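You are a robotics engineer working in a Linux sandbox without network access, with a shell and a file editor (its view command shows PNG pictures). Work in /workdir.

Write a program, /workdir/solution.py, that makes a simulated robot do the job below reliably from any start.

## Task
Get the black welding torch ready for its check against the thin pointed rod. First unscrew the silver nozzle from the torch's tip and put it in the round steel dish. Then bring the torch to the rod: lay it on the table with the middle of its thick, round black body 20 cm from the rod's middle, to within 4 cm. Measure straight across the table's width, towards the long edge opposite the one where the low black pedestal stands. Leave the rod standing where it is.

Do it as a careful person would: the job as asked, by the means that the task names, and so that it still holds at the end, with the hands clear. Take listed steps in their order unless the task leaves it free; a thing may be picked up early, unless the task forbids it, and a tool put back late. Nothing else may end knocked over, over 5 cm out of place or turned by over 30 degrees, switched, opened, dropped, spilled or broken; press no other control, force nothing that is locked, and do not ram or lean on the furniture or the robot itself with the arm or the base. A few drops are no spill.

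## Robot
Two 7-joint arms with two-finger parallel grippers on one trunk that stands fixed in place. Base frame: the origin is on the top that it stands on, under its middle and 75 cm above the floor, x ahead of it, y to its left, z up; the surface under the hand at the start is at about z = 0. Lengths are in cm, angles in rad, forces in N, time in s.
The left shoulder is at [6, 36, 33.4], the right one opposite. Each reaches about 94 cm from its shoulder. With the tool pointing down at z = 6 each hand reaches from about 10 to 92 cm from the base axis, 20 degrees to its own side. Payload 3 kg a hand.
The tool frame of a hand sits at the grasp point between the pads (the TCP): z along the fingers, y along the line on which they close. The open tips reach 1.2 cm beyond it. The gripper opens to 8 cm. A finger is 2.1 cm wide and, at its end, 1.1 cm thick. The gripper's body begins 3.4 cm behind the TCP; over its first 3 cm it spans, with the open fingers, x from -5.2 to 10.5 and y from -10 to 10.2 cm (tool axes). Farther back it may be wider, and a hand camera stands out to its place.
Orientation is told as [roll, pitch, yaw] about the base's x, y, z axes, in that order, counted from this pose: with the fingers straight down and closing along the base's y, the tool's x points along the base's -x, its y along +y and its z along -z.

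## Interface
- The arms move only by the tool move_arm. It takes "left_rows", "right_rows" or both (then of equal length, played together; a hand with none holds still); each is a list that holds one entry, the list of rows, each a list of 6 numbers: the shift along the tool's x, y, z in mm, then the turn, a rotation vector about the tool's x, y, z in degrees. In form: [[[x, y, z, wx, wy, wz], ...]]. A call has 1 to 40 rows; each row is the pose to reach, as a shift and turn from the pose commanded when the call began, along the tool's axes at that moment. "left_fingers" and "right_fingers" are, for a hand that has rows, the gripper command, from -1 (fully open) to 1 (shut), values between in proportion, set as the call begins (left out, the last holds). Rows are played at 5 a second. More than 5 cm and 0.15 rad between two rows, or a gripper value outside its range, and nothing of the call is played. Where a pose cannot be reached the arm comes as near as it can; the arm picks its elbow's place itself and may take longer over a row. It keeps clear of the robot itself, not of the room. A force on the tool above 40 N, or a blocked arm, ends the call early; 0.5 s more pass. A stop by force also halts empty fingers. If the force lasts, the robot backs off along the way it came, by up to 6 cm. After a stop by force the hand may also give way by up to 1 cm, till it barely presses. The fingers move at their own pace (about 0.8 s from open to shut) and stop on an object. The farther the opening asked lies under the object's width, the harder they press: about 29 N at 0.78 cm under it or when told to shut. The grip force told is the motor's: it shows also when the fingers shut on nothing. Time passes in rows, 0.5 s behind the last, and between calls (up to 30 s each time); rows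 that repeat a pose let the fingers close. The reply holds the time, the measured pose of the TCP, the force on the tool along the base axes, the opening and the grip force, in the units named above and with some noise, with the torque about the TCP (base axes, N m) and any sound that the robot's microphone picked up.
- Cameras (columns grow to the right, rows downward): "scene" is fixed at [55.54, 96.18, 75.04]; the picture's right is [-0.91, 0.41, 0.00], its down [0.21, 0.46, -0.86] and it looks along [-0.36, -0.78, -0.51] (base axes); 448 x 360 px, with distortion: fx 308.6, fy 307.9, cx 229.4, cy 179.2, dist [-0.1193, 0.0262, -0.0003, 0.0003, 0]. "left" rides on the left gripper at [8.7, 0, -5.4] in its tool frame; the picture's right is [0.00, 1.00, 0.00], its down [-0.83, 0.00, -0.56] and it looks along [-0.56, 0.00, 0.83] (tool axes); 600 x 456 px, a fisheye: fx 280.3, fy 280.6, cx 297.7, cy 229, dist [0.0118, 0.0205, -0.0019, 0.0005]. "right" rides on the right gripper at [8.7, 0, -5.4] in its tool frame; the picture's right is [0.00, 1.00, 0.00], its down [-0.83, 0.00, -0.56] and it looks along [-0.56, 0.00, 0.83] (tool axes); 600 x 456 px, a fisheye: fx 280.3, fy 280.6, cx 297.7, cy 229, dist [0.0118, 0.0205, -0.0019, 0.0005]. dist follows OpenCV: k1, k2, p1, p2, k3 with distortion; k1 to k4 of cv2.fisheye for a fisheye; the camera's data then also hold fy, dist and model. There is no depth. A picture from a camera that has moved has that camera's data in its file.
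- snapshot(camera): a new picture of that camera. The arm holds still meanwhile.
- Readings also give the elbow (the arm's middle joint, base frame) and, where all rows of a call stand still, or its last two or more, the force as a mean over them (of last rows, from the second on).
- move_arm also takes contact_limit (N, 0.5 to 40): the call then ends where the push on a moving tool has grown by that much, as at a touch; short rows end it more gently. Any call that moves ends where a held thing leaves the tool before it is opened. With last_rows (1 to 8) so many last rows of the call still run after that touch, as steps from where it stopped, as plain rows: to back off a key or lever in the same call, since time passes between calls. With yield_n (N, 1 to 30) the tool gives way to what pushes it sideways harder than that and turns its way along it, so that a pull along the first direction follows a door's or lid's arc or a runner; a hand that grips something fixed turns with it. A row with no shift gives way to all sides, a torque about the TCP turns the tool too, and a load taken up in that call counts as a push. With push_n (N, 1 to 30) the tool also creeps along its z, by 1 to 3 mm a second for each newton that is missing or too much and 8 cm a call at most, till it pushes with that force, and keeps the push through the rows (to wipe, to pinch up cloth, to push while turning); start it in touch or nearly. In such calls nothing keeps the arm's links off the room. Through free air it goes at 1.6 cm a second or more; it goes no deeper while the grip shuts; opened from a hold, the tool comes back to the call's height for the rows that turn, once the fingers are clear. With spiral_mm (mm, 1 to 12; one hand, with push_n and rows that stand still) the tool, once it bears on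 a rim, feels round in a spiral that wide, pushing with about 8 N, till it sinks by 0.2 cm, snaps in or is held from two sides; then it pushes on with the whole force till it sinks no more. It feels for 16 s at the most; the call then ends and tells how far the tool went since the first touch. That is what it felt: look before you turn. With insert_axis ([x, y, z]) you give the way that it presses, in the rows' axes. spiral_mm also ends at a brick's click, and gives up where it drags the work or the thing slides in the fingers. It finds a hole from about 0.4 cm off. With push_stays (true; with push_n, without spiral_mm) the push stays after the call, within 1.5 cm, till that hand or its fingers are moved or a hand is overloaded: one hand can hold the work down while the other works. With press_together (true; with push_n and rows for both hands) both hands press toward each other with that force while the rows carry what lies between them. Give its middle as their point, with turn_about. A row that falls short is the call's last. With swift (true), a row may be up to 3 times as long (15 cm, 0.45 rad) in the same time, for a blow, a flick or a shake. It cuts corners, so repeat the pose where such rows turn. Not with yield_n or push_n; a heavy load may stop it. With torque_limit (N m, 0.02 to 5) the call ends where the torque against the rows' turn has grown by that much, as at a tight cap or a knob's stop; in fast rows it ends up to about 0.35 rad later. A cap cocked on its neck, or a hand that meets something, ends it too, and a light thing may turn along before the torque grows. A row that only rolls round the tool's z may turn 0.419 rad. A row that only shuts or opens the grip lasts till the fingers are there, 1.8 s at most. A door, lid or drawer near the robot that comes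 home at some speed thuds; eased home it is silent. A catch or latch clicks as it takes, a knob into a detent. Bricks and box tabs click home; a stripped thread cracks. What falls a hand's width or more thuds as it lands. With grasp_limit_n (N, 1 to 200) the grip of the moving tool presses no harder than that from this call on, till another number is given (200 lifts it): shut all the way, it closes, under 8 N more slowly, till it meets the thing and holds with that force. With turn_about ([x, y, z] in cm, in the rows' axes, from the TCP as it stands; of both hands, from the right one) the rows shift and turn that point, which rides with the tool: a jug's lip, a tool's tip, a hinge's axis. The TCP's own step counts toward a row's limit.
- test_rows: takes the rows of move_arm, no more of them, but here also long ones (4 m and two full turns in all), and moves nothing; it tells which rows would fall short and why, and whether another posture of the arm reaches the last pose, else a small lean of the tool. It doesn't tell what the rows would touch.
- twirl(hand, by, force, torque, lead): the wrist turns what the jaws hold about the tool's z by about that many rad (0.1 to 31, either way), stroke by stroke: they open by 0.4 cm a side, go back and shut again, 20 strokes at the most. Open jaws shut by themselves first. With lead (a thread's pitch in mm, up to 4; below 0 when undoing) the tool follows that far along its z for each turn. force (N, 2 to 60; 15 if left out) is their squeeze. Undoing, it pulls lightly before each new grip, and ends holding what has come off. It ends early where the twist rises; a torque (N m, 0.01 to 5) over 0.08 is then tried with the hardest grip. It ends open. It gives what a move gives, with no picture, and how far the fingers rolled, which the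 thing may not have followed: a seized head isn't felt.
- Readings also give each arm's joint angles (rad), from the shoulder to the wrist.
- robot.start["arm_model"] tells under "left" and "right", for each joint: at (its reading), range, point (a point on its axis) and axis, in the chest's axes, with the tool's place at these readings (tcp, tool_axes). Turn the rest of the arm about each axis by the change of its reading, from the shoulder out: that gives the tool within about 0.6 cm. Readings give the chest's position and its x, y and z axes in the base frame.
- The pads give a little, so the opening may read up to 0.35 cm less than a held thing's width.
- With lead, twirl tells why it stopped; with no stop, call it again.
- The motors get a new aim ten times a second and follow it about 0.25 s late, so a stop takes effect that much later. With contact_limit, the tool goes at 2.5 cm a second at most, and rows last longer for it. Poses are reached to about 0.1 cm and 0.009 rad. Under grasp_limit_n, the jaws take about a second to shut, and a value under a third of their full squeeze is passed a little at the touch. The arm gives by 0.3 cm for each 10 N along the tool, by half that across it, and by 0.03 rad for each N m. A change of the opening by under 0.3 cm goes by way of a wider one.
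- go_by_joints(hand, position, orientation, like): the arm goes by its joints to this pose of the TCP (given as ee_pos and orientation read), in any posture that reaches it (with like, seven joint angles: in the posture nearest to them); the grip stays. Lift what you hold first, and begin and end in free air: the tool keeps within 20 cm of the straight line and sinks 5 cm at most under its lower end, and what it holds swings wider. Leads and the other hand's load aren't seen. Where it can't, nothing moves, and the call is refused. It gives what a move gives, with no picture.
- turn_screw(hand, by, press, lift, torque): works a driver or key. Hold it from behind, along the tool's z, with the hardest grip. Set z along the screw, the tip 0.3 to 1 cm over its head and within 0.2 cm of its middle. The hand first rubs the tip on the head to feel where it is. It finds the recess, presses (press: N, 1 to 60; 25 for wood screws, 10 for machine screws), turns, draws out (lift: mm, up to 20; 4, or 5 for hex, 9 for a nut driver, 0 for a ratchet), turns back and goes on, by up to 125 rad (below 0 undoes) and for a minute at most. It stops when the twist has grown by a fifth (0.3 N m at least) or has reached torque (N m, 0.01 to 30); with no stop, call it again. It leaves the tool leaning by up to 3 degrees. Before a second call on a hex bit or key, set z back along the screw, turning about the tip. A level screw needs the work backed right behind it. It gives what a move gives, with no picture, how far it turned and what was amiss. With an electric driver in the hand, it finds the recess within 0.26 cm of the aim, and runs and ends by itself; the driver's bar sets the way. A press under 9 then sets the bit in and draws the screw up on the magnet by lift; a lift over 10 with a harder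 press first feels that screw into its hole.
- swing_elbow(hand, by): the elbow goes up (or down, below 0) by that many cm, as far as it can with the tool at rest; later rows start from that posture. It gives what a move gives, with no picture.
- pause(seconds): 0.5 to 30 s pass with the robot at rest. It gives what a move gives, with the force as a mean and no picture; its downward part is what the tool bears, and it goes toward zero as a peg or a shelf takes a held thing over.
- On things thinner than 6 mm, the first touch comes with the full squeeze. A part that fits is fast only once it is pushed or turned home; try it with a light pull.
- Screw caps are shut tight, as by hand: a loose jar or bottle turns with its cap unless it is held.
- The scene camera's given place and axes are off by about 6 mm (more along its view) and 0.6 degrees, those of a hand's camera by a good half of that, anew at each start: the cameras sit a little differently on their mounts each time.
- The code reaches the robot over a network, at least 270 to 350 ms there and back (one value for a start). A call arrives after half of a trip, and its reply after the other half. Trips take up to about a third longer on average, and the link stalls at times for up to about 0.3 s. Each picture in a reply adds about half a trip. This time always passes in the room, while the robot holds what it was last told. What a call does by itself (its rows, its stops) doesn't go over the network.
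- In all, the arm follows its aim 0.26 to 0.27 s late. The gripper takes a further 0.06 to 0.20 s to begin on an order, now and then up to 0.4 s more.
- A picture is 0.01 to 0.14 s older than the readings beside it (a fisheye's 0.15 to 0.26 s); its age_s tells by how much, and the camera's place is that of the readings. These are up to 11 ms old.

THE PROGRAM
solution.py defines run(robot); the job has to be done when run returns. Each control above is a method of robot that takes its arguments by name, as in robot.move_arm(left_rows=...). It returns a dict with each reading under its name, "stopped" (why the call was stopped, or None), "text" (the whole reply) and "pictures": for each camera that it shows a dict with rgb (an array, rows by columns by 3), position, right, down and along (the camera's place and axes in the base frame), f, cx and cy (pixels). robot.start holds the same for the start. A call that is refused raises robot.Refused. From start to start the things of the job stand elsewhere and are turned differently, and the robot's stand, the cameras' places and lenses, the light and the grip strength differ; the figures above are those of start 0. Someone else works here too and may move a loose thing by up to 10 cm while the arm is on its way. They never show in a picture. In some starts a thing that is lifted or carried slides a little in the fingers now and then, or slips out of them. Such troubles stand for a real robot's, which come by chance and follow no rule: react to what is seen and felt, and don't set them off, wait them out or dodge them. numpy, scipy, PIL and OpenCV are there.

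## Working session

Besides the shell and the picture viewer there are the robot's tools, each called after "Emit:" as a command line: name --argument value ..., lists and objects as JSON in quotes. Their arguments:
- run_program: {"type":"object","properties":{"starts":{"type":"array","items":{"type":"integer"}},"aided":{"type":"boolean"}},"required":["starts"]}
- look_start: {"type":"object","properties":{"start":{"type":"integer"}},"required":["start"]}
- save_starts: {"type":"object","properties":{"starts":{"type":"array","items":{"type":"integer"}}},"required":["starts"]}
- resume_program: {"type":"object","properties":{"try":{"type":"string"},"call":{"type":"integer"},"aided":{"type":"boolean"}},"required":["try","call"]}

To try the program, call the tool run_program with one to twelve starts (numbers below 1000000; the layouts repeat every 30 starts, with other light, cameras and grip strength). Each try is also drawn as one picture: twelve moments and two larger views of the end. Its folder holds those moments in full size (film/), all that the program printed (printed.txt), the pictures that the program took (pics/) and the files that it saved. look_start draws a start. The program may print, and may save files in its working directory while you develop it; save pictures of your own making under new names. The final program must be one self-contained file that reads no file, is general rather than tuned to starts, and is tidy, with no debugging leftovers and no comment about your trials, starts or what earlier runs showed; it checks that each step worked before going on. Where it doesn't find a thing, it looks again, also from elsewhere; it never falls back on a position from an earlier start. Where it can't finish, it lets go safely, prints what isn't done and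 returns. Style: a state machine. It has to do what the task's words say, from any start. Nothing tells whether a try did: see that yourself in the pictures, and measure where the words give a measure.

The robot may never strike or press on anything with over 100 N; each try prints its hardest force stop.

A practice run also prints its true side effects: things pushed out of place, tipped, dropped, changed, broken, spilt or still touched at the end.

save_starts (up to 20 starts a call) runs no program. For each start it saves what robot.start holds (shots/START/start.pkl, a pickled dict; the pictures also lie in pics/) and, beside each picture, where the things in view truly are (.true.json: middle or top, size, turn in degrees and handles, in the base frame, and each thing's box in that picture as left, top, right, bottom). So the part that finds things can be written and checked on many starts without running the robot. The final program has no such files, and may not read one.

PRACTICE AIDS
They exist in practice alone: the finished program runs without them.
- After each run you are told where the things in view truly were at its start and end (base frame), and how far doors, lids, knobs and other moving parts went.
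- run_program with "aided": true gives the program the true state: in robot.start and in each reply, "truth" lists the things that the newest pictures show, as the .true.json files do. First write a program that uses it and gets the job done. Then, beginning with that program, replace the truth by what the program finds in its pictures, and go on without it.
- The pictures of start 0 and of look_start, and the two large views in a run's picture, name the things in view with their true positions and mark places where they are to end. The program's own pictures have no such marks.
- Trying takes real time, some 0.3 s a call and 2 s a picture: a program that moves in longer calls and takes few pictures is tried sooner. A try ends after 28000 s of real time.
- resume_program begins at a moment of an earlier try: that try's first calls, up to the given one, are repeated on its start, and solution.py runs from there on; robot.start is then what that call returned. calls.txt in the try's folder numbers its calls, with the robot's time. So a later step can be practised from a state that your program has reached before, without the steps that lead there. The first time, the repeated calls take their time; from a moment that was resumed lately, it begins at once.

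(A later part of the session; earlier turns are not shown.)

```bash
cd /workdir && cat src/e_job.py
```

```text
# ---------------------------------------------------------------- the job

WORK_SPOT, WORK_HEADING = np.array([48.0, -19.0, 0.0]), 1.5
STROKE, STROKE_LEAD, MOST_STROKES = np.radians(60), 0.035, 18
GOOD_ENOUGH = 3.3
MOST_STEPS, MOST_TROUBLES = 120, 12
# Where the left camera goes and looks for a survey; the right one mirrors it. One pair of lookouts for each try.
LOOKOUTS = [(((30, 20, 46), (48, 14, 0)), ((52, 26, 52), (54, 22, 0))),
            (((36, 16, 50), (16, 8, 0)), ((56, 24, 46), (38, 12, 0))),
            (((34, 34, 44), (40, 30, 0)), ((58, 18, 54), (44, 16, 0)))]
PARKING = (40, 44, 48), (34, 14, 0)
# What is known of the nozzle: it is let go unseen, dropped unseen, or seen lying astray, before it is in the dish or lost.
ON_TORCH, IN_HAND, LET_GO, DROPPED, ASTRAY, IN_DISH, LOST = range(7)


class Job:
    """The job as a state machine: each state is a method that returns the next one, or raises Trouble."""

    def __init__(self, robot):
        self.arms, self.failures = Arms(robot), (Trouble, robot.Refused)
        self.table = self.rod = self.dish = self.torch = self.nozzle = self.stroke_start = None
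        self.nozzle_is, self.guesses = ON_TORCH, iter([ON_TORCH])
        self.strokes, self.torch_laid, self.times_laid = 0, False, 0

    def run(self):
        state, troubles = self.survey, 0
        for _ in range(MOST_STEPS):
            try:
                state = state()
            except self.failures as trouble:
                print(f"Trouble: {trouble}")
                state, troubles = self.recover, troubles + 1
            if state is None or troubles == MOST_TROUBLES:
                break
        if state is not None:
            self.give_up()
        if self.nozzle_is != IN_DISH:
            print("Not done: the nozzle is not seen in the dish.")
        if not self.torch_laid or self.miss() > 4:
            print("Not done: the torch does not lie at its place by the rod.")

    # ------------------------------------------------------------ what is known

    def things(self):
        """Capsules round the rod and the dish, as far as they are known."""
        rod = [] if self.rod is None else [(self.rod, self.rod + Z * ROD_HEIGHT, 2.0)]
        return rod + ([] if self.dish is None else [(self.dish + p, self.dish + p, 4.0) for p in
                                                    level(np.arange(8) * np.pi / 4) * (DISH_RADIUS - 3) + Z])

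    def round_nozzle(self, radius):
        """A capsule round the nozzle, if it lies astray."""
        return [(self.nozzle[0], self.nozzle[0], radius)] if self.nozzle_is == ASTRAY else []

    def torch_shape(self):
        return [] if self.torch is None else as_capsules(put(torch_at(self.torch), TORCH_SHAPE))

    def goal(self):
        return self.rod + GOAL_DISTANCE * self.table.across

    def miss(self):
        """How far the middle of the torch's body lies from its goal."""
        return np.linalg.norm(at_rest(self.torch) - self.goal())

    def free_spot(self, near, radius, capsules):
        """The place on the table, as near to the given one as can be, with this much room round it."""
        spots = clear_spots(self.table.points(1.0), radius, self.things() + TRUNK + capsules)
        spots = spots[self.table.inside(spots) > radius]
        return spots[np.linalg.norm(spots - near, axis=1).argmin()]

    # ------------------------------------------------------------ looking

    def face(self, hand, lookout):
        """Take the hand's camera to a lookout or above it, turned as the arm can best; with no way there it stays."""
        eye, target = np.multiply(lookout, [1, 1 if hand == "left" else -1, 1])
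        choices = [(angle, rise) for angle in np.linspace(-2.4, 2.4, 7) for rise in (0, 8)]
        paths = [[self.arms.aim(hand, eye + Z * rise, target, level(angle))] for angle, rise in choices]
        if min(np.linalg.norm(pose[0] - self.arms.pose(hand)[0]) for pose, in paths) > 1:
            with suppress(NoWay):
                self.arms.reach(hand, paths, self.things() + self.torch_shape(),
                                costs=[0.2 * abs(angle) + rise / 20 for angle, rise in choices])

    def overview(self, hands, lookouts):
        views = []
        for lookout in lookouts:
            for hand in hands:
                self.face(hand, lookout)
                views.append(self.arms.look(hand))
        return views + [self.arms.look("scene")]

    def seek_nozzle(self, views):
        """Look for the loose nozzle in the dish and on the table; tells whether it is seen."""
        spots = clear_spots(self.table.points(0.7) + Z, 1, TRUNK + self.torch_shape() + [(self.dish, self.dish, DISH_RADIUS - 1)])
        on_table, in_dish = find_nozzle(views, spots[self.table.inside(spots) > 0.5]), find_nozzle_in_dish(views, self.dish)
        if in_dish and self.nozzle_is == LET_GO:
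            self.nozzle_is = IN_DISH
        elif on_table or in_dish:
            self.nozzle, self.nozzle_is = on_table or in_dish, ASTRAY
        return bool(on_table or in_dish)

    def sight_torch(self, stances):
        """Look at the torch with the right camera, and take the best fit round these stances."""
        views = [self.arms.look("right", masked=["right"])]
        stance, score = max((fit_torch(views, stance + stance_of(*level(stance[3]) * shift), (0.6, 0.3, 0.15))
                             for stance in stances for shift in (-2.4, 0, 2.4)), key=lambda fit: fit[1])
        DBG('sight', stance, score, 'moved', stance[:4] - stances[0][:4])
        if score < 0.37:
            raise Trouble("the torch is not where it should be")
        if is_standing(stance):
            stance[3] = stances[0][3]  # its bend is out of this camera's sight
        self.torch = stance
        return views

    def sight_dish(self, view, reach):
        """The dish's middle, so near to where it was seen."""
        dish = find_dish([view], grid(self.dish, reach, 0.7))
        DBG('dish', dish, self.dish)
        if dish is None:
            raise Trouble("the dish is not where it was seen")
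        return dish

    # ------------------------------------------------------------ handling

    def carry(self, goal, cost):
        """Carry the torch to a stance near the goal and lower it until it touches; tells how early it touched."""
        arms = self.arms
        ways = CarryPlanner(arms, self.table, self.things() + self.round_nozzle(3), self.torch, cost).ways(goal)
        way = next((way for way in ways if arms.can_follow("right", [holding(s) for s in sample(way, 38)])), None)
        if way is None:
            raise NoWay("there is no free way for the torch")
        arms.move("right", hand_path(way[:2]), length=0.6)
        DBG('lifted', arms.read("right", "force"), arms.read("right", "moment") @ arms.pose("right")[1], arms.read("right", "gripper_width"))
        try:
            arms.move("right", hand_path(way[1:5]))
            DBG('carried', arms.read("right", "force"), arms.read("right", "moment") @ arms.pose("right")[1], arms.read("right", "gripper_width"))
            early = self.lower_torch(holding(way[-1]))
        except Trouble:
            self.turn_back(way)
            raise
        self.torch = way[-1]
        return early

    def lower_torch(self, end):
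        """Lower the torch until it touches; tells how far above its end pose the hand then is."""
        for limit in (7, 10):
            self.arms.probe("right", [shifted(end, Z), shifted(end, -2.5 * Z)], length=0.3, contact_limit=limit)
            early = self.arms.pose("right")[0][2] - end[0][2]
            DBG('touched', self.arms.pose("right")[0] - end[0], self.arms.read("right", "force"), self.arms.read("right", "gripper_width"))
            if not self.arms.grips("right"):
                raise Trouble("the torch has slipped out of the hand")
            if early < 2:
                return early
        raise Trouble("the torch does not get down to the table")

    def turn_back(self, way):
        """After a broken-off carry, take the torch back over its start, or note where it fell."""
        stances = sample(way[1:], int(leg_lengths(way).sum() / 1.8), 1)
        misses = np.array(self.arms.rows("right", [holding(stance) for stance in stances]))
        reached = np.linalg.norm(misses * np.repeat([1, 18], 3), axis=1).argmin()
        if self.arms.grips("right"):
            self.arms.move("right", [holding(stance) for stance in (*stances[:reached][::-1], way[1])])
        else:
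            x, y, _, heading, _, roll, _ = stances[reached]
            self.torch = (standing if is_standing(stances[reached]) else lying)(x, y, heading, roll)

    def feel_nozzle(self, angle, cocking=0.0):
        """Shut the left hand on the nozzle at this angle about it."""
        arms = self.arms
        middle, rotation = crosswise(self.nozzle, angle)
        arms.grip("left", 4.2)
        arms.move("left", [(middle, rotation @ turn(Z * cocking))], angle=0.14)
        arms.grip("left", 0)
        if not arms.holds("left", NOZZLE_WIDTH):
            if self.strokes and arms.read("left", "gripper_width") < NOZZLE_WIDTH:
                self.nozzle_is = DROPPED
            raise Trouble("the left hand does not feel the nozzle")
        if not cocking:
            self.centre_on_nozzle()

    def centre_on_nozzle(self):
        """The nozzle lies to the side to which it pulls the shut hand."""
        sideways = self.arms.pose("left")[1][:, 1]
        pull = self.arms.read("left", "force") @ sideways
        DBG('  pull %.1f' % pull, self.arms.read("left", "moment") @ self.arms.pose("left")[1], self.arms.read("left", "gripper_width"))
        self.nozzle = self.nozzle[0] + sideways * np.clip(pull / 22, -0.4, 0.4), self.nozzle[1]

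    def stroke(self, parts, rows, cocking=0.0):
        """Take the nozzle and turn it open by one stroke, in parts of so many rows; tells the greatest torque felt."""
        arms, torques = self.arms, []
        self.feel_nozzle(self.stroke_start, cocking)
        step = self.nozzle[1] @ arms.pose("left")[1] * STROKE / parts / rows
        for _ in range(parts):
            if arms.play("left", [[0, 0, 0, *step * (k + 1)] for k in range(rows)], swift=bool(cocking)):
                raise Trouble("the left hand was stopped in a stroke")
            torques.append(-arms.read("left", "moment") @ self.nozzle[1])
        DBG('  stroke', self.strokes, cocking, np.array(torques), arms.read("right", "force")[2], arms.read("left", "grip_force"))
        self.strokes += 1
        if not cocking:
            self.centre_on_nozzle()
            if self.strokes > 7 and self.follows_pull():
                self.nozzle_is = IN_HAND
        return max(torques)

    def follows_pull(self):
        """Whether the nozzle in the left hand follows a short pull along its axis with next to no force."""
        before = self.arms.read("left", "force")
        for _ in range(2):
            self.arms.play("left", [[0.3, 0, 0, 0, 0, 0]] * 3)
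            DBG('  drawn', (before - self.arms.read("left", "force")) @ self.nozzle[1])
            if (before - self.arms.read("left", "force")) @ self.nozzle[1] > 2.5:
                return False
        return self.arms.holds("left", NOZZLE_WIDTH)

    def mind_nozzle(self):
        if not self.arms.holds("left", NOZZLE_WIDTH):
            raise Trouble("the nozzle is not in the hand")

    def let_go(self, hand):
        """Lower a load that hangs in the hand onto the table, open the hand and draw it away."""
        arms = self.arms
        if arms.grips(hand) and hand == "right" and arms.read(hand, "force")[2] < -6:
            position, rotation = arms.pose(hand)
            arms.probe(hand, [(position * FLAT + 2 * Z, rotation)], length=0.4, contact_limit=7)
            arms.bear_down(hand, -1)
        if arms.read(hand, "grip_force") > 5:
            arms.grip(hand, min(8, arms.read(hand, "gripper_width") + 2.4))
        arms.back_off(hand, self.things() + self.torch_shape())

    # ------------------------------------------------------------ states

    def survey(self):
        """Find the table and the things of the job, from one pair of lookouts after the other."""
        held, all_seen = self.arms.grips("right"), False
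        for lookouts in LOOKOUTS:
            views = self.overview(["left"] if held else HANDS, lookouts)
            self.table = self.table or find_table(views)
            if self.table is None:
                continue
            spots = self.table.points(0.7)
            found = find_rod(views, self.table.points(0.4)), find_dish(views, spots), self.torch if held else find_torch(views, spots)
            if any(thing is None for thing in found):
                continue
            (self.rod, self.dish, self.torch), all_seen = found, True
            if self.nozzle_is not in (LET_GO, DROPPED, ASTRAY) or self.seek_nozzle(views):
                return self.go_on
        if not all_seen:
            raise Trouble("the things of the job are not all to be seen")
        self.nozzle_is = next(self.guesses, LOST) if self.nozzle_is == DROPPED else LOST
        return self.go_on

    def go_on(self):
        """Choose the step that is due."""
        held = self.arms.grips("right")
        if self.nozzle_is == IN_HAND:
            return self.place_nozzle
        if self.nozzle_is == ASTRAY and (held or gaps(put(torch_at(self.torch), TORCH_SHAPE), self.round_nozzle(11)).min() > 0):
            return self.fetch_nozzle
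        if self.nozzle_is in (ON_TORCH, ASTRAY):
            return self.stand_torch if held else self.take_torch
        if self.torch_laid and (self.miss() < GOOD_ENOUGH or self.miss() < 4 and self.times_laid > 2):
            return None
        return self.lay_torch if held else self.take_torch

    def take_torch(self):
        """Take the torch by its nut with the right hand: from above if it lies, from either side if it stands."""
        arms, (x, y, _, heading, _, roll, _) = self.arms, self.torch
        upright = is_standing(self.torch)
        choices = [self.torch] + [standing(x, y, heading + 2 * roll, -roll)] * int(upright)
        paths = [[holding(stance, *away) for away in ((20, 7), (9, 0), (0, 0))] for stance in choices]
        self.face("left", PARKING)
        arms.grip("right", 8)
        index = arms.reach("right", paths, self.things(), self.torch_shape(),
                           [0.2 - 0.2 * np.cos(stance[3] - WORK_HEADING) for stance in choices])
        self.sight_torch([choices[index]] if upright else [lying(x, y, heading, side * roll) for side in (1, -1)])
        arms.move("right", [holding(self.torch, 9)])
        self.sight_torch([self.torch])
        self.torch_laid = False
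        arms.probe("right", [holding(self.torch, 6), holding(self.torch)], length=0.5, opening=6.5, contact_limit=8)
        DBG('at nut', arms.pose("right")[0] - holding(self.torch)[0], arms.read("right", "force"))
        if np.linalg.norm(arms.pose("right")[0] - holding(self.torch)[0]) > 1:
            raise Trouble("the right hand does not get round the torch's nut")
        arms.grip("right", 0)
        DBG('shut', arms.read("right", "force") @ arms.pose("right")[1], arms.read("right", "gripper_width"), arms.read("right", "grip_force"))
        if not arms.holds("right", NUT_WIDTH):
            raise Trouble("the right hand missed the torch's nut")
        return self.go_on

    def stand_torch(self):
        """Stand the torch on its flange between the arms, and hold it down."""
        goal = standing(*self.free_spot(WORK_SPOT, 9, self.round_nozzle(13))[:2], WORK_HEADING, self.torch[5])
        early = self.carry(goal, lambda ends: 0.3 * np.linalg.norm((ends - goal)[:, :2], axis=1) + 20 * (1 - np.cos(ends[:, 3] - goal[3])))
        self.arms.bear_down("right", 5)
        if abs(early) > 1 or not self.arms.holds("right", NUT_WIDTH):
            raise Trouble("the torch has slid in the hand")
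        return self.meet_nozzle if self.nozzle_is == ON_TORCH else self.survey

    def meet_nozzle(self):
        """Look at the nozzle from two sides with the left camera, and bring the left hand round it."""
        arms, torch = self.arms, torch_at(self.torch)
        nozzle = torch[0] + torch[1] @ NOZZLE_MIDDLE, torch[1] @ NOZZLE_AXIS
        starts = np.radians([-105, 45, -90, 30, -120, 60, -75, 15])
        paths = [[crosswise(nozzle, start + STROKE * turned, back, out) for turned, back, out in
                  ((0, 20, 0), (0, 10, 0), (1, 10, 0), (1, 0, 0), (0, 0, 0), (0.5, 0, 8), (0.2, 12, 6))] for start in starts]
        arms.grip("left", 8)
        index = arms.reach("left", paths, self.things(), self.torch_shape())
        self.stroke_start, views = starts[index], []
        for pose in paths[index][1:3]:
            arms.move("left", [pose])
            views.append(arms.look("left", masked=["left"]))
        torch, score = fit_nozzle(views, torch)
        self.nozzle = torch[0] + torch[1] @ (NOZZLE_MIDDLE + 0.2 * NOZZLE_AXIS), torch[1] @ NOZZLE_AXIS
        DBG('nozzle', self.nozzle[0], self.nozzle[1], 'prior', nozzle[0], nozzle[1], score)
        if score < 0.4:
            raise Trouble("the torch's tip is not seen where it should be")
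        arms.move("left", [crosswise(self.nozzle, self.stroke_start + STROKE, 4)])
        arms.move("left", [crosswise(self.nozzle, self.stroke_start + STROKE)], length=0.5, contact_limit=6)
        self.feel_nozzle(self.stroke_start + STROKE)
        return self.loosen

    def loosen(self):
        """Crack the nozzle's thread by slow strokes and by quick ones with the pads set askew, until it turns lightly."""
        for cocking in (-0.15, 0.15, -0.2, -0.1, 0.2, -0.15):
            if self.stroke(5, 3) < 0.13 or self.nozzle_is == IN_HAND:
                return self.unscrew
            self.stroke(1, 3, cocking)
        raise Trouble("the nozzle does not come loose")

    def unscrew(self):
        """Turn the nozzle stroke by stroke until it follows a light pull, and draw it off."""
        for _ in range(MOST_STROKES):
            if self.nozzle_is == IN_HAND:
                self.arms.move("left", [crosswise(self.nozzle, self.stroke_start + STROKE / 2, out=8)], length=0.5, contact_limit=8)
                self.arms.move("left", [crosswise(self.nozzle, self.stroke_start + STROKE / 5, back=12, out=6)])
                return self.place_nozzle
            self.stroke(1, 8)
            self.nozzle = self.nozzle[0] + STROKE_LEAD * self.nozzle[1], self.nozzle[1]
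        raise Trouble("the nozzle does not come off")

    def place_nozzle(self):
        """Lay the nozzle on the free part of the dish's floor."""
        arms = self.arms
        self.mind_nozzle()
        arms.reach("left", [[from_above(self.dish, axis, 24)] for axis in level(np.arange(8) * np.pi / 4)],
                   self.things() + self.torch_shape())
        self.mind_nozzle()
        view = arms.look("left")
        self.dish = self.sight_dish(view, 14)
        choices = [(middle + Z * (3.5 + 0.9 * tilt), axis * side, tilt, copper) for middle, axis, copper in free_places(view, self.dish)
                   for side in (1, -1) for tilt in (0, 0.3, 0.55)]
        paths = [[from_above(point, axis, height, tilt) for height in (19, 12, 8, 4, 2, 0)] for point, axis, tilt, _ in choices]
        path = paths[arms.reach("left", paths, self.things()[:1] + self.torch_shape(),
                                costs=[0.3 * tilt + 2 * copper for _, _, tilt, copper in choices])]
        arms.move("left", path[1:3])
        if np.linalg.norm(self.sight_dish(arms.look("left"), 10) - self.dish) > 1.2:
            raise Trouble("the dish has been moved")
        arms.probe("left", path[3:], length=0.4, contact_limit=4)
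        DBG('in dish', arms.pose("left")[0] - path[-1][0], arms.read("left", "force"))
        self.mind_nozzle()
        if np.linalg.norm(arms.pose("left")[0] - path[-1][0]) > 1.5:
            raise Trouble("the nozzle does not get down into the dish")
        arms.grip("left", NOZZLE_WIDTH + 0.7)
        self.nozzle_is = LET_GO
        arms.move("left", path[4:2:-1], length=1)
        views = []
        for part in (path[2:0:-1], path[:1]):
            arms.move("left", part, opening=8)
            views.append(arms.look("left", masked=["left"]))
        if find_nozzle_in_dish(views, self.dish):
            self.nozzle_is = IN_DISH
        return self.survey

    def fetch_nozzle(self):
        """Pick up the stray nozzle from above with the left hand."""
        arms, (middle, axis) = self.arms, self.nozzle
        self.nozzle_is, in_dish = LET_GO, middle[2] > DISH_FLOOR
        obstacles = self.things()[:1 if in_dish else None] + self.torch_shape()
        choices = [(side, tilt) for side in (1, -1) for tilt in (0, 0.3, 0.55)]

        def path(side, tilt):
            return [from_above(middle + Z * (0.5 + 0.6 * tilt), axis * side, height, tilt) for height in (19, 12, 8, 4, 2, 0)]

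        if not arms.grips("right"):
            self.face("right", PARKING)
        arms.grip("left", 8)
        side, tilt = choices[arms.reach("left", [path(*choice) for choice in choices], obstacles, costs=[0.6 * tilt for _, tilt in choices])]
        views = [arms.look("left", masked=["left"])]
        arms.move("left", path(side, tilt)[1:3])
        views.append(arms.look("left", masked=["left"]))
        found = find_nozzle_in_dish(views, self.dish) if in_dish else find_nozzle(views, grid(middle, 3, 0.4).reshape(-1, 3) + Z)
        if found is None:
            raise Trouble("the nozzle is not where it was seen")
        middle, axis = found[0], found[1] * np.sign(found[1] @ axis)
        arms.move("left", path(side, tilt)[2:4], opening=NOZZLE_WIDTH + (1.2 if in_dish else 2.2))
        arms.probe("left", path(side, tilt)[4:], length=0.4, contact_limit=4)
        DBG('at nozzle', arms.pose("left")[0] - path(side, tilt)[-1][0], arms.read("left", "force"))
        arms.grip("left", 0)
        self.mind_nozzle()
        self.nozzle_is = IN_HAND
        arms.move("left", path(side, tilt)[4::-1], length=1.5)
        return self.place_nozzle

    def lay_torch(self):
        """Lay the torch down at its distance from the rod."""
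        arms, goal = self.arms, self.goal()
        self.face("left", PARKING)
        self.carry(lying(*goal[:2], 0, self.torch[5]), lambda ends: np.polyval([0.03, 0.3, 0], ((at_rest(ends) - goal) ** 2).sum(1)))
        arms.bear_down("right", -1)
        if not arms.grips("right"):
            raise Trouble("the torch has slipped out of the hand")
        arms.grip("right", 7)
        self.torch = lying(*at_rest(self.torch)[:2], self.torch[3], self.torch[5])
        self.torch_laid, self.times_laid = True, self.times_laid + 1
        arms.move("right", [shifted(arms.pose("right"), Z * 6)], length=1, contact_limit=8)
        arms.move("right", [holding(self.torch, 16, 5)])
        return self.check

    def check(self):
        """Measure where the torch lies and where the rod stands now."""
        views = self.sight_torch([self.torch])
        rod = find_rod(views + [self.arms.look("left"), self.arms.look("scene")], self.table.points(0.4))
        DBG('check', self.torch, rod, self.miss())
        return self.go_on if rod is not None and np.linalg.norm(rod - self.rod) < 1 else self.survey

    def recover(self):
        """Free both hands, keeping only the loose nozzle, to look at everything anew."""
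        self.arms.wait(1.5)
        if self.nozzle_is == IN_HAND and self.arms.grips("left"):
            self.arms.back_off("left", self.things() + self.torch_shape())
        else:
            self.nozzle_is = DROPPED if self.nozzle_is == IN_HAND else self.nozzle_is
            self.let_go("left")
        self.face("left", PARKING)
        self.let_go("right")
        return self.survey

    def give_up(self):
        """Set down what the hands hold, and draw them away."""
        arms = self.arms
        with suppress(*self.failures):
            if self.nozzle_is == IN_HAND and arms.grips("left"):
                spot = self.free_spot(arms.pose("left")[0], 11, self.torch_shape()) + Z * 1.5
                paths = [[from_above(spot, axis, height) for height in (16, 8, 0)] for axis in level(np.arange(8) * np.pi / 4)]
                arms.probe("left", paths[arms.reach("left", paths, self.things() + self.torch_shape())], length=0.5, contact_limit=4)
        for hand in HANDS:
            with suppress(*self.failures):
                self.let_go(hand)


def run(robot):
    Job(robot).run()
```

```bash
cd /workdir && cat src/c_see.py; cat dev/dbg.py build.py
```

```text
# ---------------------------------------------------------------- seeing

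class View:
    """A picture that can be asked for its light and colour at points in the room; unseen points give NaN."""

    def __init__(self, picture, hidden=()):
        self.picture, self.eye = picture, np.array(picture["position"], float)
        self.axes = np.array([picture["right"], picture["down"], picture["along"]], float)
        rgb = cv2.GaussianBlur(picture["rgb"].astype(np.float32), (0, 0), 0.7)
        red, green, blue = np.log(rgb + 10).transpose(2, 0, 1)
        self.layers = {"light": np.log(rgb.mean(2) + 10), "green": green - (red + blue) / 2, "warm": red - blue}
        self.layers["dull"] = 5 * np.maximum(self.layers["green"] - np.quantile(self.layers["green"], 0.3), 0) - self.layers["light"]
        blind = np.zeros(red.shape, np.uint8)
        if picture["model"] == "fisheye":
            rows, columns = np.indices(blind.shape)
            blind[np.hypot(columns - picture["cx"], rows - picture["cy"]) > 1.1 * picture["f"]] = 1
        for *centre, radius in hidden:
            distance, pixel = np.linalg.norm(centre - self.eye), self.project(np.array(centre))
            if distance > 1.5 * radius and pixel[0] > -1e3:
                cv2.circle(blind, tuple(int(v) for v in pixel), int(picture["f"] * radius / distance), 1, -1)
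        for layer in self.layers.values():
            layer[blind > 0] = np.nan

    def project(self, points):
        x, y, z = np.moveaxis((points - self.eye) @ self.axes.T, -1, 0)
        k, r = self.picture["dist"], np.hypot(x, y) + 1e-9
        angle = np.arctan2(r, z)
        if self.picture["model"] == "fisheye":
            s, widest = angle ** 2, 1.5
            scale = angle * (1 + s * (k[0] + s * (k[1] + s * (k[2] + s * k[3])))) / r
        else:
            s, widest = np.tan(np.minimum(angle, 1.0)) ** 2, 1.0
            scale = np.sqrt(s) * (1 + s * (k[0] + s * (k[1] + s * k[4]))) / r
        pixel = np.stack([self.picture["f"] * x * scale + self.picture["cx"],
                          self.picture["fy"] * y * scale + self.picture["cy"]], -1)
        return np.where(angle[..., None] < widest, pixel, -1e4)

    def at(self, layer, points):
        return self.sample(self.layers[layer], points)

    def sample(self, image, points):
        pixels = self.project(points).astype(np.float32)
        shape = pixels.shape[:-1]
        pixels = pixels.reshape(shape[0], -1, 2)
        return cv2.remap(image, pixels, None, cv2.INTER_LINEAR, borderValue=np.nan).reshape(shape)


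def soft(contrast, full):
    """A contrast as a vote between -1 and 1; what is not seen does not vote."""
    return np.nan_to_num(np.tanh(contrast / full))


def grid(centre, half, step):
    """Points on the table's plane, in rows along x and columns along y."""
    x, y = (np.arange(-h, h + step / 2, step) for h in np.broadcast_to(half, 2))
    return np.dstack([*np.meshgrid(x, y, indexing="ij"), np.zeros((len(x), len(y)))]) + np.asarray(centre) * FLAT


def peaks(score, points, count, apart):
    """The best places in a map of scores, with their scores."""
    score, found = score.copy(), []
    for _ in range(count):
        best = np.unravel_index(score.argmax(), score.shape)
        found.append((points[best], score[best]))
        score[np.linalg.norm(points - points[best], axis=-1) < apart] = -np.inf
    return found


class Table:
    """The table top: its middle, and the level direction across it that leads away from the pedestal."""

    def __init__(self, middle, across):
        self.middle, self.across, self.along = middle, across, np.cross(Z, across)

    def inside(self, points):
        """How far points lie within the table's edge."""
        offset = points - self.middle
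        return np.minimum(TABLE_HALF_WIDTH - abs(offset @ self.across), TABLE_HALF_LENGTH - abs(offset @ self.along))

    def points(self, step):
        x, y, _ = np.moveaxis(grid(np.zeros(3), (TABLE_HALF_WIDTH, TABLE_HALF_LENGTH), step), -1, 0)
        return self.middle + x[..., None] * self.across + y[..., None] * self.along


def find_table(views):
    """Fit the top's rectangle against the green floor, then look for the dark pedestal beyond its long edges."""
    points = grid(20 * X, 110, 1.0)
    floors, lights = [], []
    for view in views:
        green, light = view.at("green", points), view.at("light", points)
        seen = np.clip(green[np.isfinite(green)] * 400 + 100, 0, 255).astype(np.uint8)
        split = (cv2.threshold(seen, 0, 255, cv2.THRESH_OTSU)[0] - 100) / 400
        floors.append(np.tanh((green - split) / 0.03))
        lights.append(light - np.median(light[green > split]))
    floor = np.nan_to_num(np.fmax.reduce(floors)).astype(np.float32)
    x, y, _ = np.moveaxis(grid(np.zeros(3), 80, 1.0), -1, 0)
    best = (-np.inf, None, None)
    for angle in np.arange(0, np.pi, np.pi / 180):
        u, v = x * np.cos(angle) + y * np.sin(angle), y * np.cos(angle) - x * np.sin(angle)
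        beyond = np.maximum(abs(u) - TABLE_HALF_WIDTH, abs(v) - TABLE_HALF_LENGTH)
        band = (np.clip(beyond, -1, 1) * np.clip(6 - abs(beyond), 0, 1)).astype(np.float32)
        middle, score = peaks(cv2.filter2D(floor, -1, band / abs(band).sum()), points, 1, 1)[0]
        best = max(best, (score, middle, angle), key=lambda fit: fit[0])
    score, middle, angle = best
    u, v = ((points - middle) @ level(angle + k) for k in (0, np.pi / 2))
    dark = sum(cv2.erode(((light < -0.8) & (floor < 0.5)).astype(np.uint8), np.ones((7, 7))).astype(float)
               for light, floor in zip(lights, floors))
    ahead, behind = (dark[(abs(side * u - TABLE_HALF_WIDTH - 22) < 22) & (abs(v) < TABLE_HALF_LENGTH)].sum()
                     for side in (1, -1))
    DBG('table', round(float(score), 2), ahead, behind)
    if score < 0.4 or max(ahead, behind) < 2 * min(ahead, behind) + 30:
        return None
    return Table(middle, level(angle) * (-1 if ahead > behind else 1))


def find_rod(views, points):
    """The foot of a thin dark upright line that the views agree on; points is a grid with steps of 0.4."""
    heights = np.linspace(2, ROD_HEIGHT - 1, 8)[:, None] * Z
    total, bases = 0, []
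    for view in views:
        line = points[..., None, :] + heights
        side = unit(np.cross(Z, line - view.eye)) * np.maximum(0.8, np.linalg.norm(line - view.eye, axis=-1, keepdims=True) / 90)
        flanks = np.minimum(view.at("light", line + side), view.at("light", line - side))
        votes = soft(flanks - view.at("light", line), 0.2).mean(-1).astype(np.float32)
        total = total + cv2.GaussianBlur(cv2.dilate(np.maximum(votes, 0) ** 2, np.ones((3, 3))), (0, 0), 1.0) ** 0.5
    return best_fit(peaks(total / len(views), points, 2, 6), 0.35, 1.15)


def best_fit(fits, least, lead):
    """The best of these fits, if its score is high enough and far enough ahead of the next one's."""
    (_, second), (best, score) = sorted(fits, key=lambda fit: fit[1])[-2:]
    DBG('  fit', best, score, second)
    return best if score > least and score > lead * second else None


def clear_spots(points, radius, capsules):
    """Those of the points round which a ball of this radius keeps off the capsules."""
    spots = points.reshape(-1, 3)
    return spots[gaps(np.column_stack([spots, np.full(len(spots), radius)]), capsules) > 0]


def find_dish(views, points):
    """The middle of a bright round rim that the views agree on."""
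    around = level(np.arange(0, 2 * np.pi, np.pi / 18))

    def score(middles, reach):
        rim = [(middles[:, None] + around * DISH_RADIUS + Z * DISH_RIM, -around[None])]
        return np.mean([edge_votes(view, "light", rim, reach, 0.25).mean(1) for view in views], 0)

    spots = clear_spots(points, DISH_RADIUS - 2, TRUNK)
    return best_fit([climb(lambda trials: score(trials, 0.4), spot, FLAT * 0.5)
                     for spot, _ in peaks(score(spots, 0.9), spots, 3, 8)], 0.35, 1.3)


# The black part's outline: height along the torch's z, radius, and the radius's slope.
OUTLINE = np.array([[z, 0.9, 0] for z in np.arange(1.8, 10.5, 1.2)] + [
    [0.6, 1.8, 0], [-0.8, 1.8, 0], [-2.2, 2.85, -0.4], [-3.0, 3.5, -1.0], [-3.5, 3.95, -0.8], [-4.0, 4.3, -0.6],
    [-4.5, 4.55, -0.4], [-5.5, 4.85, -0.15], [-6.5, 4.9, 0], [-8.3, 4.5, 0.2], [-9.2, 4.25, 0.3]])
BENT_OUTLINE = [[d, 0.9, 0] for d in (2.0, 2.8, 3.6)]
SILVER_RINGS = ((9.6, 4.2), (11.3, 4.6))
BRASS_RING = (4.2, 5.1)
NOZZLE_OUTLINE = [[d, 1.0, 0] for d in (5.6, 6.4, 7.2, 8.0, 8.8)]
LOOSE_OUTLINE = [[d, 1.0, 0] for d in np.linspace(-2, 2, 5)]
NOZZLE_PLACE = 2.9
PAD_CORNER = (1.0, 4.85, -0.52)


def sideways(eye, origin, axis):
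    """For axes through origins: the eye's height along them, its distance from them, and the way to it and across."""
    height = ((eye - origin) * axis).sum(-1, keepdims=True)
    toward = eye - origin - height * axis
    return height, np.linalg.norm(toward, axis=-1, keepdims=True), unit(toward), np.cross(axis, unit(toward))


def contour(eye, origin, axis, profile):
    """Where a turned shape's outline lies as seen from the eye, and the outward normals there."""
    height, radius, slope = np.tile(np.asarray(profile, float), (2, 1)).T[..., None]
    origin, axis = origin[:, None], axis[:, None]
    eye_height, distance, toward, across = sideways(eye, origin, axis)
    cosine = np.clip((radius - slope * (height - eye_height)) / distance, -1, 1)
    radial = cosine * toward + np.sqrt(1 - cosine ** 2) * np.repeat([[1], [-1]], len(profile), 0) * across
    return origin + height * axis + radius * radial, unit(radial - slope * axis)


def facing(eye, origin, axis, height, radius):
    """Three points on the eye's side of a ring, and the axis at each."""
    _, _, toward, across = sideways(eye, origin[:, None], axis[:, None])
    angle = np.array([[-0.6], [0.0], [0.6]])
    points = (origin + height * axis)[:, None] + radius * (np.cos(angle) * toward + np.sin(angle) * across)
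    return points, np.broadcast_to(axis[:, None], points.shape)


def edge_votes(view, layer, parts, reach, full):
    """For each edge point of the parts, the vote that the layer rises along its normal."""
    points, normals = (np.concatenate(column, 1) for column in zip(*parts))
    return soft(view.at(layer, points + normals * reach) - view.at(layer, points - normals * reach), full)


def brass_votes(view, bend, tip, reach):
    """The votes that the brass ring behind the nozzle begins and ends where it should."""
    (low, normal), (high, _) = (facing(view.eye, bend, tip, d, 1.0) for d in BRASS_RING)
    return edge_votes(view, "warm", [(low, normal), (high, -normal)], min(reach, 0.4), 0.5)


def torch_score(view, poses, reach):
    """How well the view shows the torch at each of these poses: black outline, silver rings and brass ring."""
    origin, rotation = poses
    neck, bend, tip = rotation[..., 2], origin + rotation @ BEND, rotation @ NOZZLE_AXIS
    parts = [contour(view.eye, origin, neck, OUTLINE), contour(view.eye, bend, tip, BENT_OUTLINE)]
    parts += [facing(view.eye, origin, -neck, depth, radius) for depth, radius in SILVER_RINGS]
    return np.hstack([edge_votes(view, "light", parts, reach, 0.3), brass_votes(view, bend, tip, reach)]).mean(1)


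def fit_torch(views, stance, reaches):
    """The stance, near the given one, at which the views show the torch at rest; and its score."""
    for reach in reaches:
        stance, score = climb(lambda trials: np.mean([torch_score(view, torch_at(trials), reach) for view in views], 0),
                              stance, stance_of(1, 1, heading=0.4 if is_standing(stance) else 0.07) * reach)
    return stance, score


def find_torch(views, points):
    """The stance of the lying or standing torch: a dark ball with a thin dark neck running out of it."""
    around, spots = level(np.arange(0, 2 * np.pi, np.pi / 8)), clear_spots(points, BODY_RADIUS - 1, TRUNK)
    total = 0
    for view in views:
        middle = spots[:, None] + Z * BODY_RADIUS
        sight = unit(middle - view.eye)
        right = unit(np.cross(sight, view.axes[1]))
        rays = around[:, :1] * right + around[:, 1:2] * np.cross(sight, right)
        total = total + soft(view.at("light", middle + rays * 5.8) - view.at("light", middle + rays * 3.6), 0.4).mean(-1)
    fits = []
    for middle, _ in peaks(total, spots, 3, 8):
        near = np.linspace(-2.4, 2.4, 5)
        x, y, heading = (part.ravel() for part in np.meshgrid(middle[0] + near, middle[1] + near, np.arange(0, 2 * np.pi, 0.08)))
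        kinds = lying(x, y, heading, LYING_ROLL), lying(x, y, heading, -LYING_ROLL), standing(x, y, heading, LYING_ROLL)
        rough = [trials[sum(torch_score(view, torch_at(trials), 0.8) for view in views).argmax()] for trials in kinds]
        fits.append(max((fit_torch(views, stance, (0.8, 0.45)) for stance in rough), key=lambda fit: fit[1]))
    return best_fit(fits, 0.3, 1.0)


def find_nozzle(views, spots):
    """The middle and axis of the loose nozzle at one of the spots on the table: a short bright bar that is not green."""
    def score(trials, reach):
        middle, axis = trials[:, :3], level(trials[:, 3])
        ends = axis[:, None] * [[1], [-1]]
        votes = [edge_votes(view, "dull", [contour(view.eye, middle, axis, LOOSE_OUTLINE),
                                           (middle[:, None] + ends * NOZZLE_LENGTH / 2, ends)], reach, 0.4) for view in views]
        return np.sort(np.mean(votes, 0), 1) @ np.linspace(2, 0, 12) / 12

    around = level(np.arange(0, 2 * np.pi, np.pi / 6))
    blobs = sum(soft(view.at("dull", spots[:, None] + 3.2 * around) - view.at("dull", spots[:, None] + 0.5 * around), 0.4).mean(1)
                for view in views)
    fits = []
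    for spot, _ in peaks(blobs, spots, 12, 3):
        trials = bars(grid(spot, 1.2, 0.6).reshape(-1, 3) + Z * spot[2])
        fits.append(climb(lambda trials: score(trials, 0.5), trials[score(trials, 0.7).argmax()], [0.3, 0.3, 0, 0.15]))
    best = max(fits, key=lambda fit: fit[1])
    best = best_fit([best] + [fit for fit in fits if np.linalg.norm((fit[0] - best[0])[:2]) > 3] + [(None, 0)], 0.42, 1.2)
    return None if best is None else (best[:3], level(best[3]))


def bars(middles):
    """Rows of x, y, z and heading: each of the middles with every heading."""
    return np.array([[*middle, heading] for middle in middles for heading in np.arange(0, np.pi, 0.15)])


def find_nozzle_in_dish(views, dish):
    """The middle and axis of the nozzle in the dish: a streaky bluish bar on the plain floor, beside the copper tips."""
    floor = grid(dish, 4, 0.35).reshape(-1, 3) + Z * (DISH_FLOOR + 1)
    trials = bars(floor[np.linalg.norm((floor - dish) * FLAT, axis=1) < 4.1])
    along, across, _ = grid(np.zeros(3), (2.2, 0.7), 0.45).reshape(-1, 3).T[..., None]
    points = trials[:, None, :3] + along * level(trials[:, 3:]) + across * level(trials[:, 3:] + np.pi / 2)
    cues = []
    for view in views:
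        plain, light = view.at("warm", floor[None]), view.layers["light"]
        if unit(view.eye - dish)[2] > 0.8 and np.isfinite(plain).mean() > 0.9:
            warm = view.layers["warm"] - np.nanmedian(plain)
            streaks = cv2.GaussianBlur(np.tanh(0.6 * np.hypot(cv2.Sobel(light, -1, 1, 0), cv2.Sobel(light, -1, 0, 1))), (0, 0), 1)
            steel = np.minimum(streaks + np.clip(-5 * warm, 0, 1), 1) * (cv2.dilate(warm, np.ones((3, 3))) < 0.15)
            cues.append(np.nan_to_num(view.sample(steel, points)))
    if not cues:
        return None
    scores = np.sort(np.mean(cues, 0), 1) @ np.linspace(2, 0, len(along)) / len(along)
    best = trials[scores.argmax()]
    DBG('  in dish', best, scores.max(), len(cues))
    return (best[:3], level(best[3])) if scores.max() > 0.47 else None


def fit_nozzle(views, pose):
    """The pose, near the given one, at which the views show the standing torch's neck and nozzle; and its score."""
    def varied(change):
        rotation = turn(change[..., 3:]) @ pose[1]
        return pose[0] + change[..., :3], rotation

    def score(view, poses, reach):
        origin, rotation = poses
        bend, tip = origin + rotation @ BEND, rotation @ NOZZLE_AXIS
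        black = [contour(view.eye, origin, rotation[..., 2], OUTLINE[2:8]), contour(view.eye, bend, tip, BENT_OUTLINE)]
        silver = [contour(view.eye, bend, tip, NOZZLE_OUTLINE)]
        return np.hstack([edge_votes(view, "light", black, reach, 0.3), brass_votes(view, bend, tip, reach),
                          abs(edge_votes(view, "light", silver, min(reach, 0.2), 0.3))]).mean(1)

    change = np.zeros(6)
    for reach in (0.9, 0.5, 0.25, 0.12):
        change, best = climb(lambda trials: np.mean([score(view, varied(trials), reach) for view in views], 0)
                             - 0.01 * ((trials / [1, 1, 0.5, 0.1, 0.1, 0.3]) ** 2).sum(1),
                             change, np.array([0.6, 0.6, 0.4, 0.05, 0.05, 0.2]) * reach)
    return varied(change), best


def free_places(view, dish):
    """The two best places for the nozzle beside the copper tips in the dish, as (middle, axis, share of copper there)."""
    floor = grid(dish, DISH_FLOOR_RADIUS, 0.15) + Z * (DISH_FLOOR + 0.35)
    floor = floor[None, np.linalg.norm((floor - dish) * FLAT, axis=-1) < DISH_FLOOR_RADIUS - 0.5]
    warm = view.at("warm", floor)[0]
    copper = np.nan_to_num(np.clip((warm - np.nanmedian(warm) - 0.15) / 0.3, 0, 1))
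    outward = level(np.arange(0, 2 * np.pi, np.pi / 36))
    out, beside = ((floor[0] - dish) @ way.T for way in (outward, np.cross(Z, outward)))
    weights = np.exp(-((out - NOZZLE_PLACE) / 1.5) ** 2 - (beside / (0.7 * NOZZLE_LENGTH)) ** 4)
    share = copper @ weights / weights.sum(0)
    DBG('copper', copper.sum(), share.min(), share.max())
    return [(dish + way * NOZZLE_PLACE, np.cross(Z, way), -free) for way, free in peaks(-share, outward, 2, 1.5)]


def mounting_error(picture, tool):
    """How far a hand's camera sits from its given place, in the tool's axes, judged by the edges of the open pads."""
    view, (x, y, z) = View(picture), PAD_CORNER
    edges = [(x, y, z + d) for d in (0.1, 0.4, 0.7, 1.0, 1.3)] + [(x - d, y, z) for d in (0.15, 0.5, 0.85, 1.2, 1.5)]
    points = np.vstack([edges, np.multiply(edges, [1, -1, 1])])
    outward = np.sign(points) * Y
    error = np.zeros(3)
    for reach in (0.3, 0.12, 0.06):
        error, score = climb(lambda trials: edge_votes(view, "light", [(
            tool[0] + (points - trials[:, None]) @ tool[1].T, (outward @ tool[1].T)[None])], reach, 1.0).mean(1),
            error, np.ones(3) * reach)
    DBG('mount', error, round(float(score), 2))
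    return error if score > 0.3 else np.zeros(3)


# ---- development hooks
import pickle, time as _time, traceback
np.set_printoptions(precision=2, suppress=True, linewidth=200)
_LOG = open('log.txt', 'w')
_print = print
def print(*a, **k): _print(*a, file=_LOG, flush=True, **k)
_S = {'views': [], 'truth': {}, 'arms': None, 'seen': {}}
def DBG(*a):
    print('   ', *[round(float(x), 2) if isinstance(x, (float, np.floating)) else x for x in a])
def _truth(r):
    for t in r.get('truth') or []:
        if t['name'] in ('welding torch', 'steel parts dish', 'thin pointed rod', 'gas nozzle'):
            c = np.array(t.get('centre', t.get('top'))); o = _S['truth'].get(t['name'])
            if o is None or np.linalg.norm(np.array(o.get('centre', o.get('top'))) - c) > 0.6:
                print('      TRUE', t['name'], c, t.get('yaw'), t.get('tilt'))
                _S['truth'][t['name']] = t
class _Spy:
    def __init__(s, robot): s._r = robot; s.start = robot.start; s.Refused = robot.Refused; s.n = 0; _truth(robot.start)
    def __getattr__(s, name):
        def f(**kw):
            s.n += 1
            try: r = getattr(s._r, name)(**kw)
            except s._r.Refused as e:
                print('    REFUSED', s.n, name, str(e)[:200]); raise
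            if r.get('stopped'): print('    stop', s.n, name, r['stopped'][:90])
            for l in r['text'].split('\n'):
                if 'sound' in l.lower() or 'hear' in l.lower(): print('    SOUND', s.n, l[:150])
            if 'left_force' in r: _S.setdefault('calls', []).append((s.n, name, {k: v for k, v in r.items() if k not in ('pictures', 'text', 'truth')}))
            if name == 'snapshot':
                _truth(r); a = _S['arms']
                _S['views'].append(dict(n=s.n, state=_S.get('state'), camera=kw['camera'], picture=r['pictures'][kw['camera']], truth=r.get('truth'),
                                        readings={k: v for k, v in a.readings.items() if k not in ('pictures', 'text', 'truth', 'arm_model')}, errors=a.mounting_errors))
            return r
        return f
def _wrap(name):
    f = getattr(Job, name)
    def g(self, *a, **k):
        _S['state'] = name; _S['arms'] = self.arms
        print('==', name, 'call', self.arms.robot.n, 't', self.arms.readings['clock'])
        return f(self, *a, **k)
    g.__name__ = name
    setattr(Job, name, g)
_src = [n for n in Job.__dict__ if callable(Job.__dict__[n])]
for _n in _src[_src.index('survey'):]:
    if _n != 'go_on': _wrap(_n)
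MOST_TROUBLES = 4
_run = run
def run(robot):
    try: _run(_Spy(robot))
    except Exception as e:
        print(traceback.format_exc()[-1200:]); _print('EXC', repr(e))
    _LOG.close(); _print(''.join(l[:110].rstrip() + '\n' for l in open('log.txt') if any(w in l for w in ('Trouble:', 'check ', 'SOUND', 'Not done')))[-700:])
    pickle.dump(dict(views=_S['views'], calls=_S.get('calls'), arm_model=robot.start.get('arm_model')), open('log.pkl', 'wb'))
import sys,re,glob
s=''.join(open(f).read() for f in sorted(glob.glob('src/*.py')))
if 'final' in sys.argv: s=''.join(l for l in s.splitlines(True) if not l.strip().startswith('DBG('))
else: s+=open('dev/dbg.py').read()
for a in sys.argv[1:]:
    if a.endswith('.py'): s+='\n'+open(a).read()
open('solution.py','w').write(s); compile(s,'solution.py','exec'); print(len(s.splitlines()),'lines')
```

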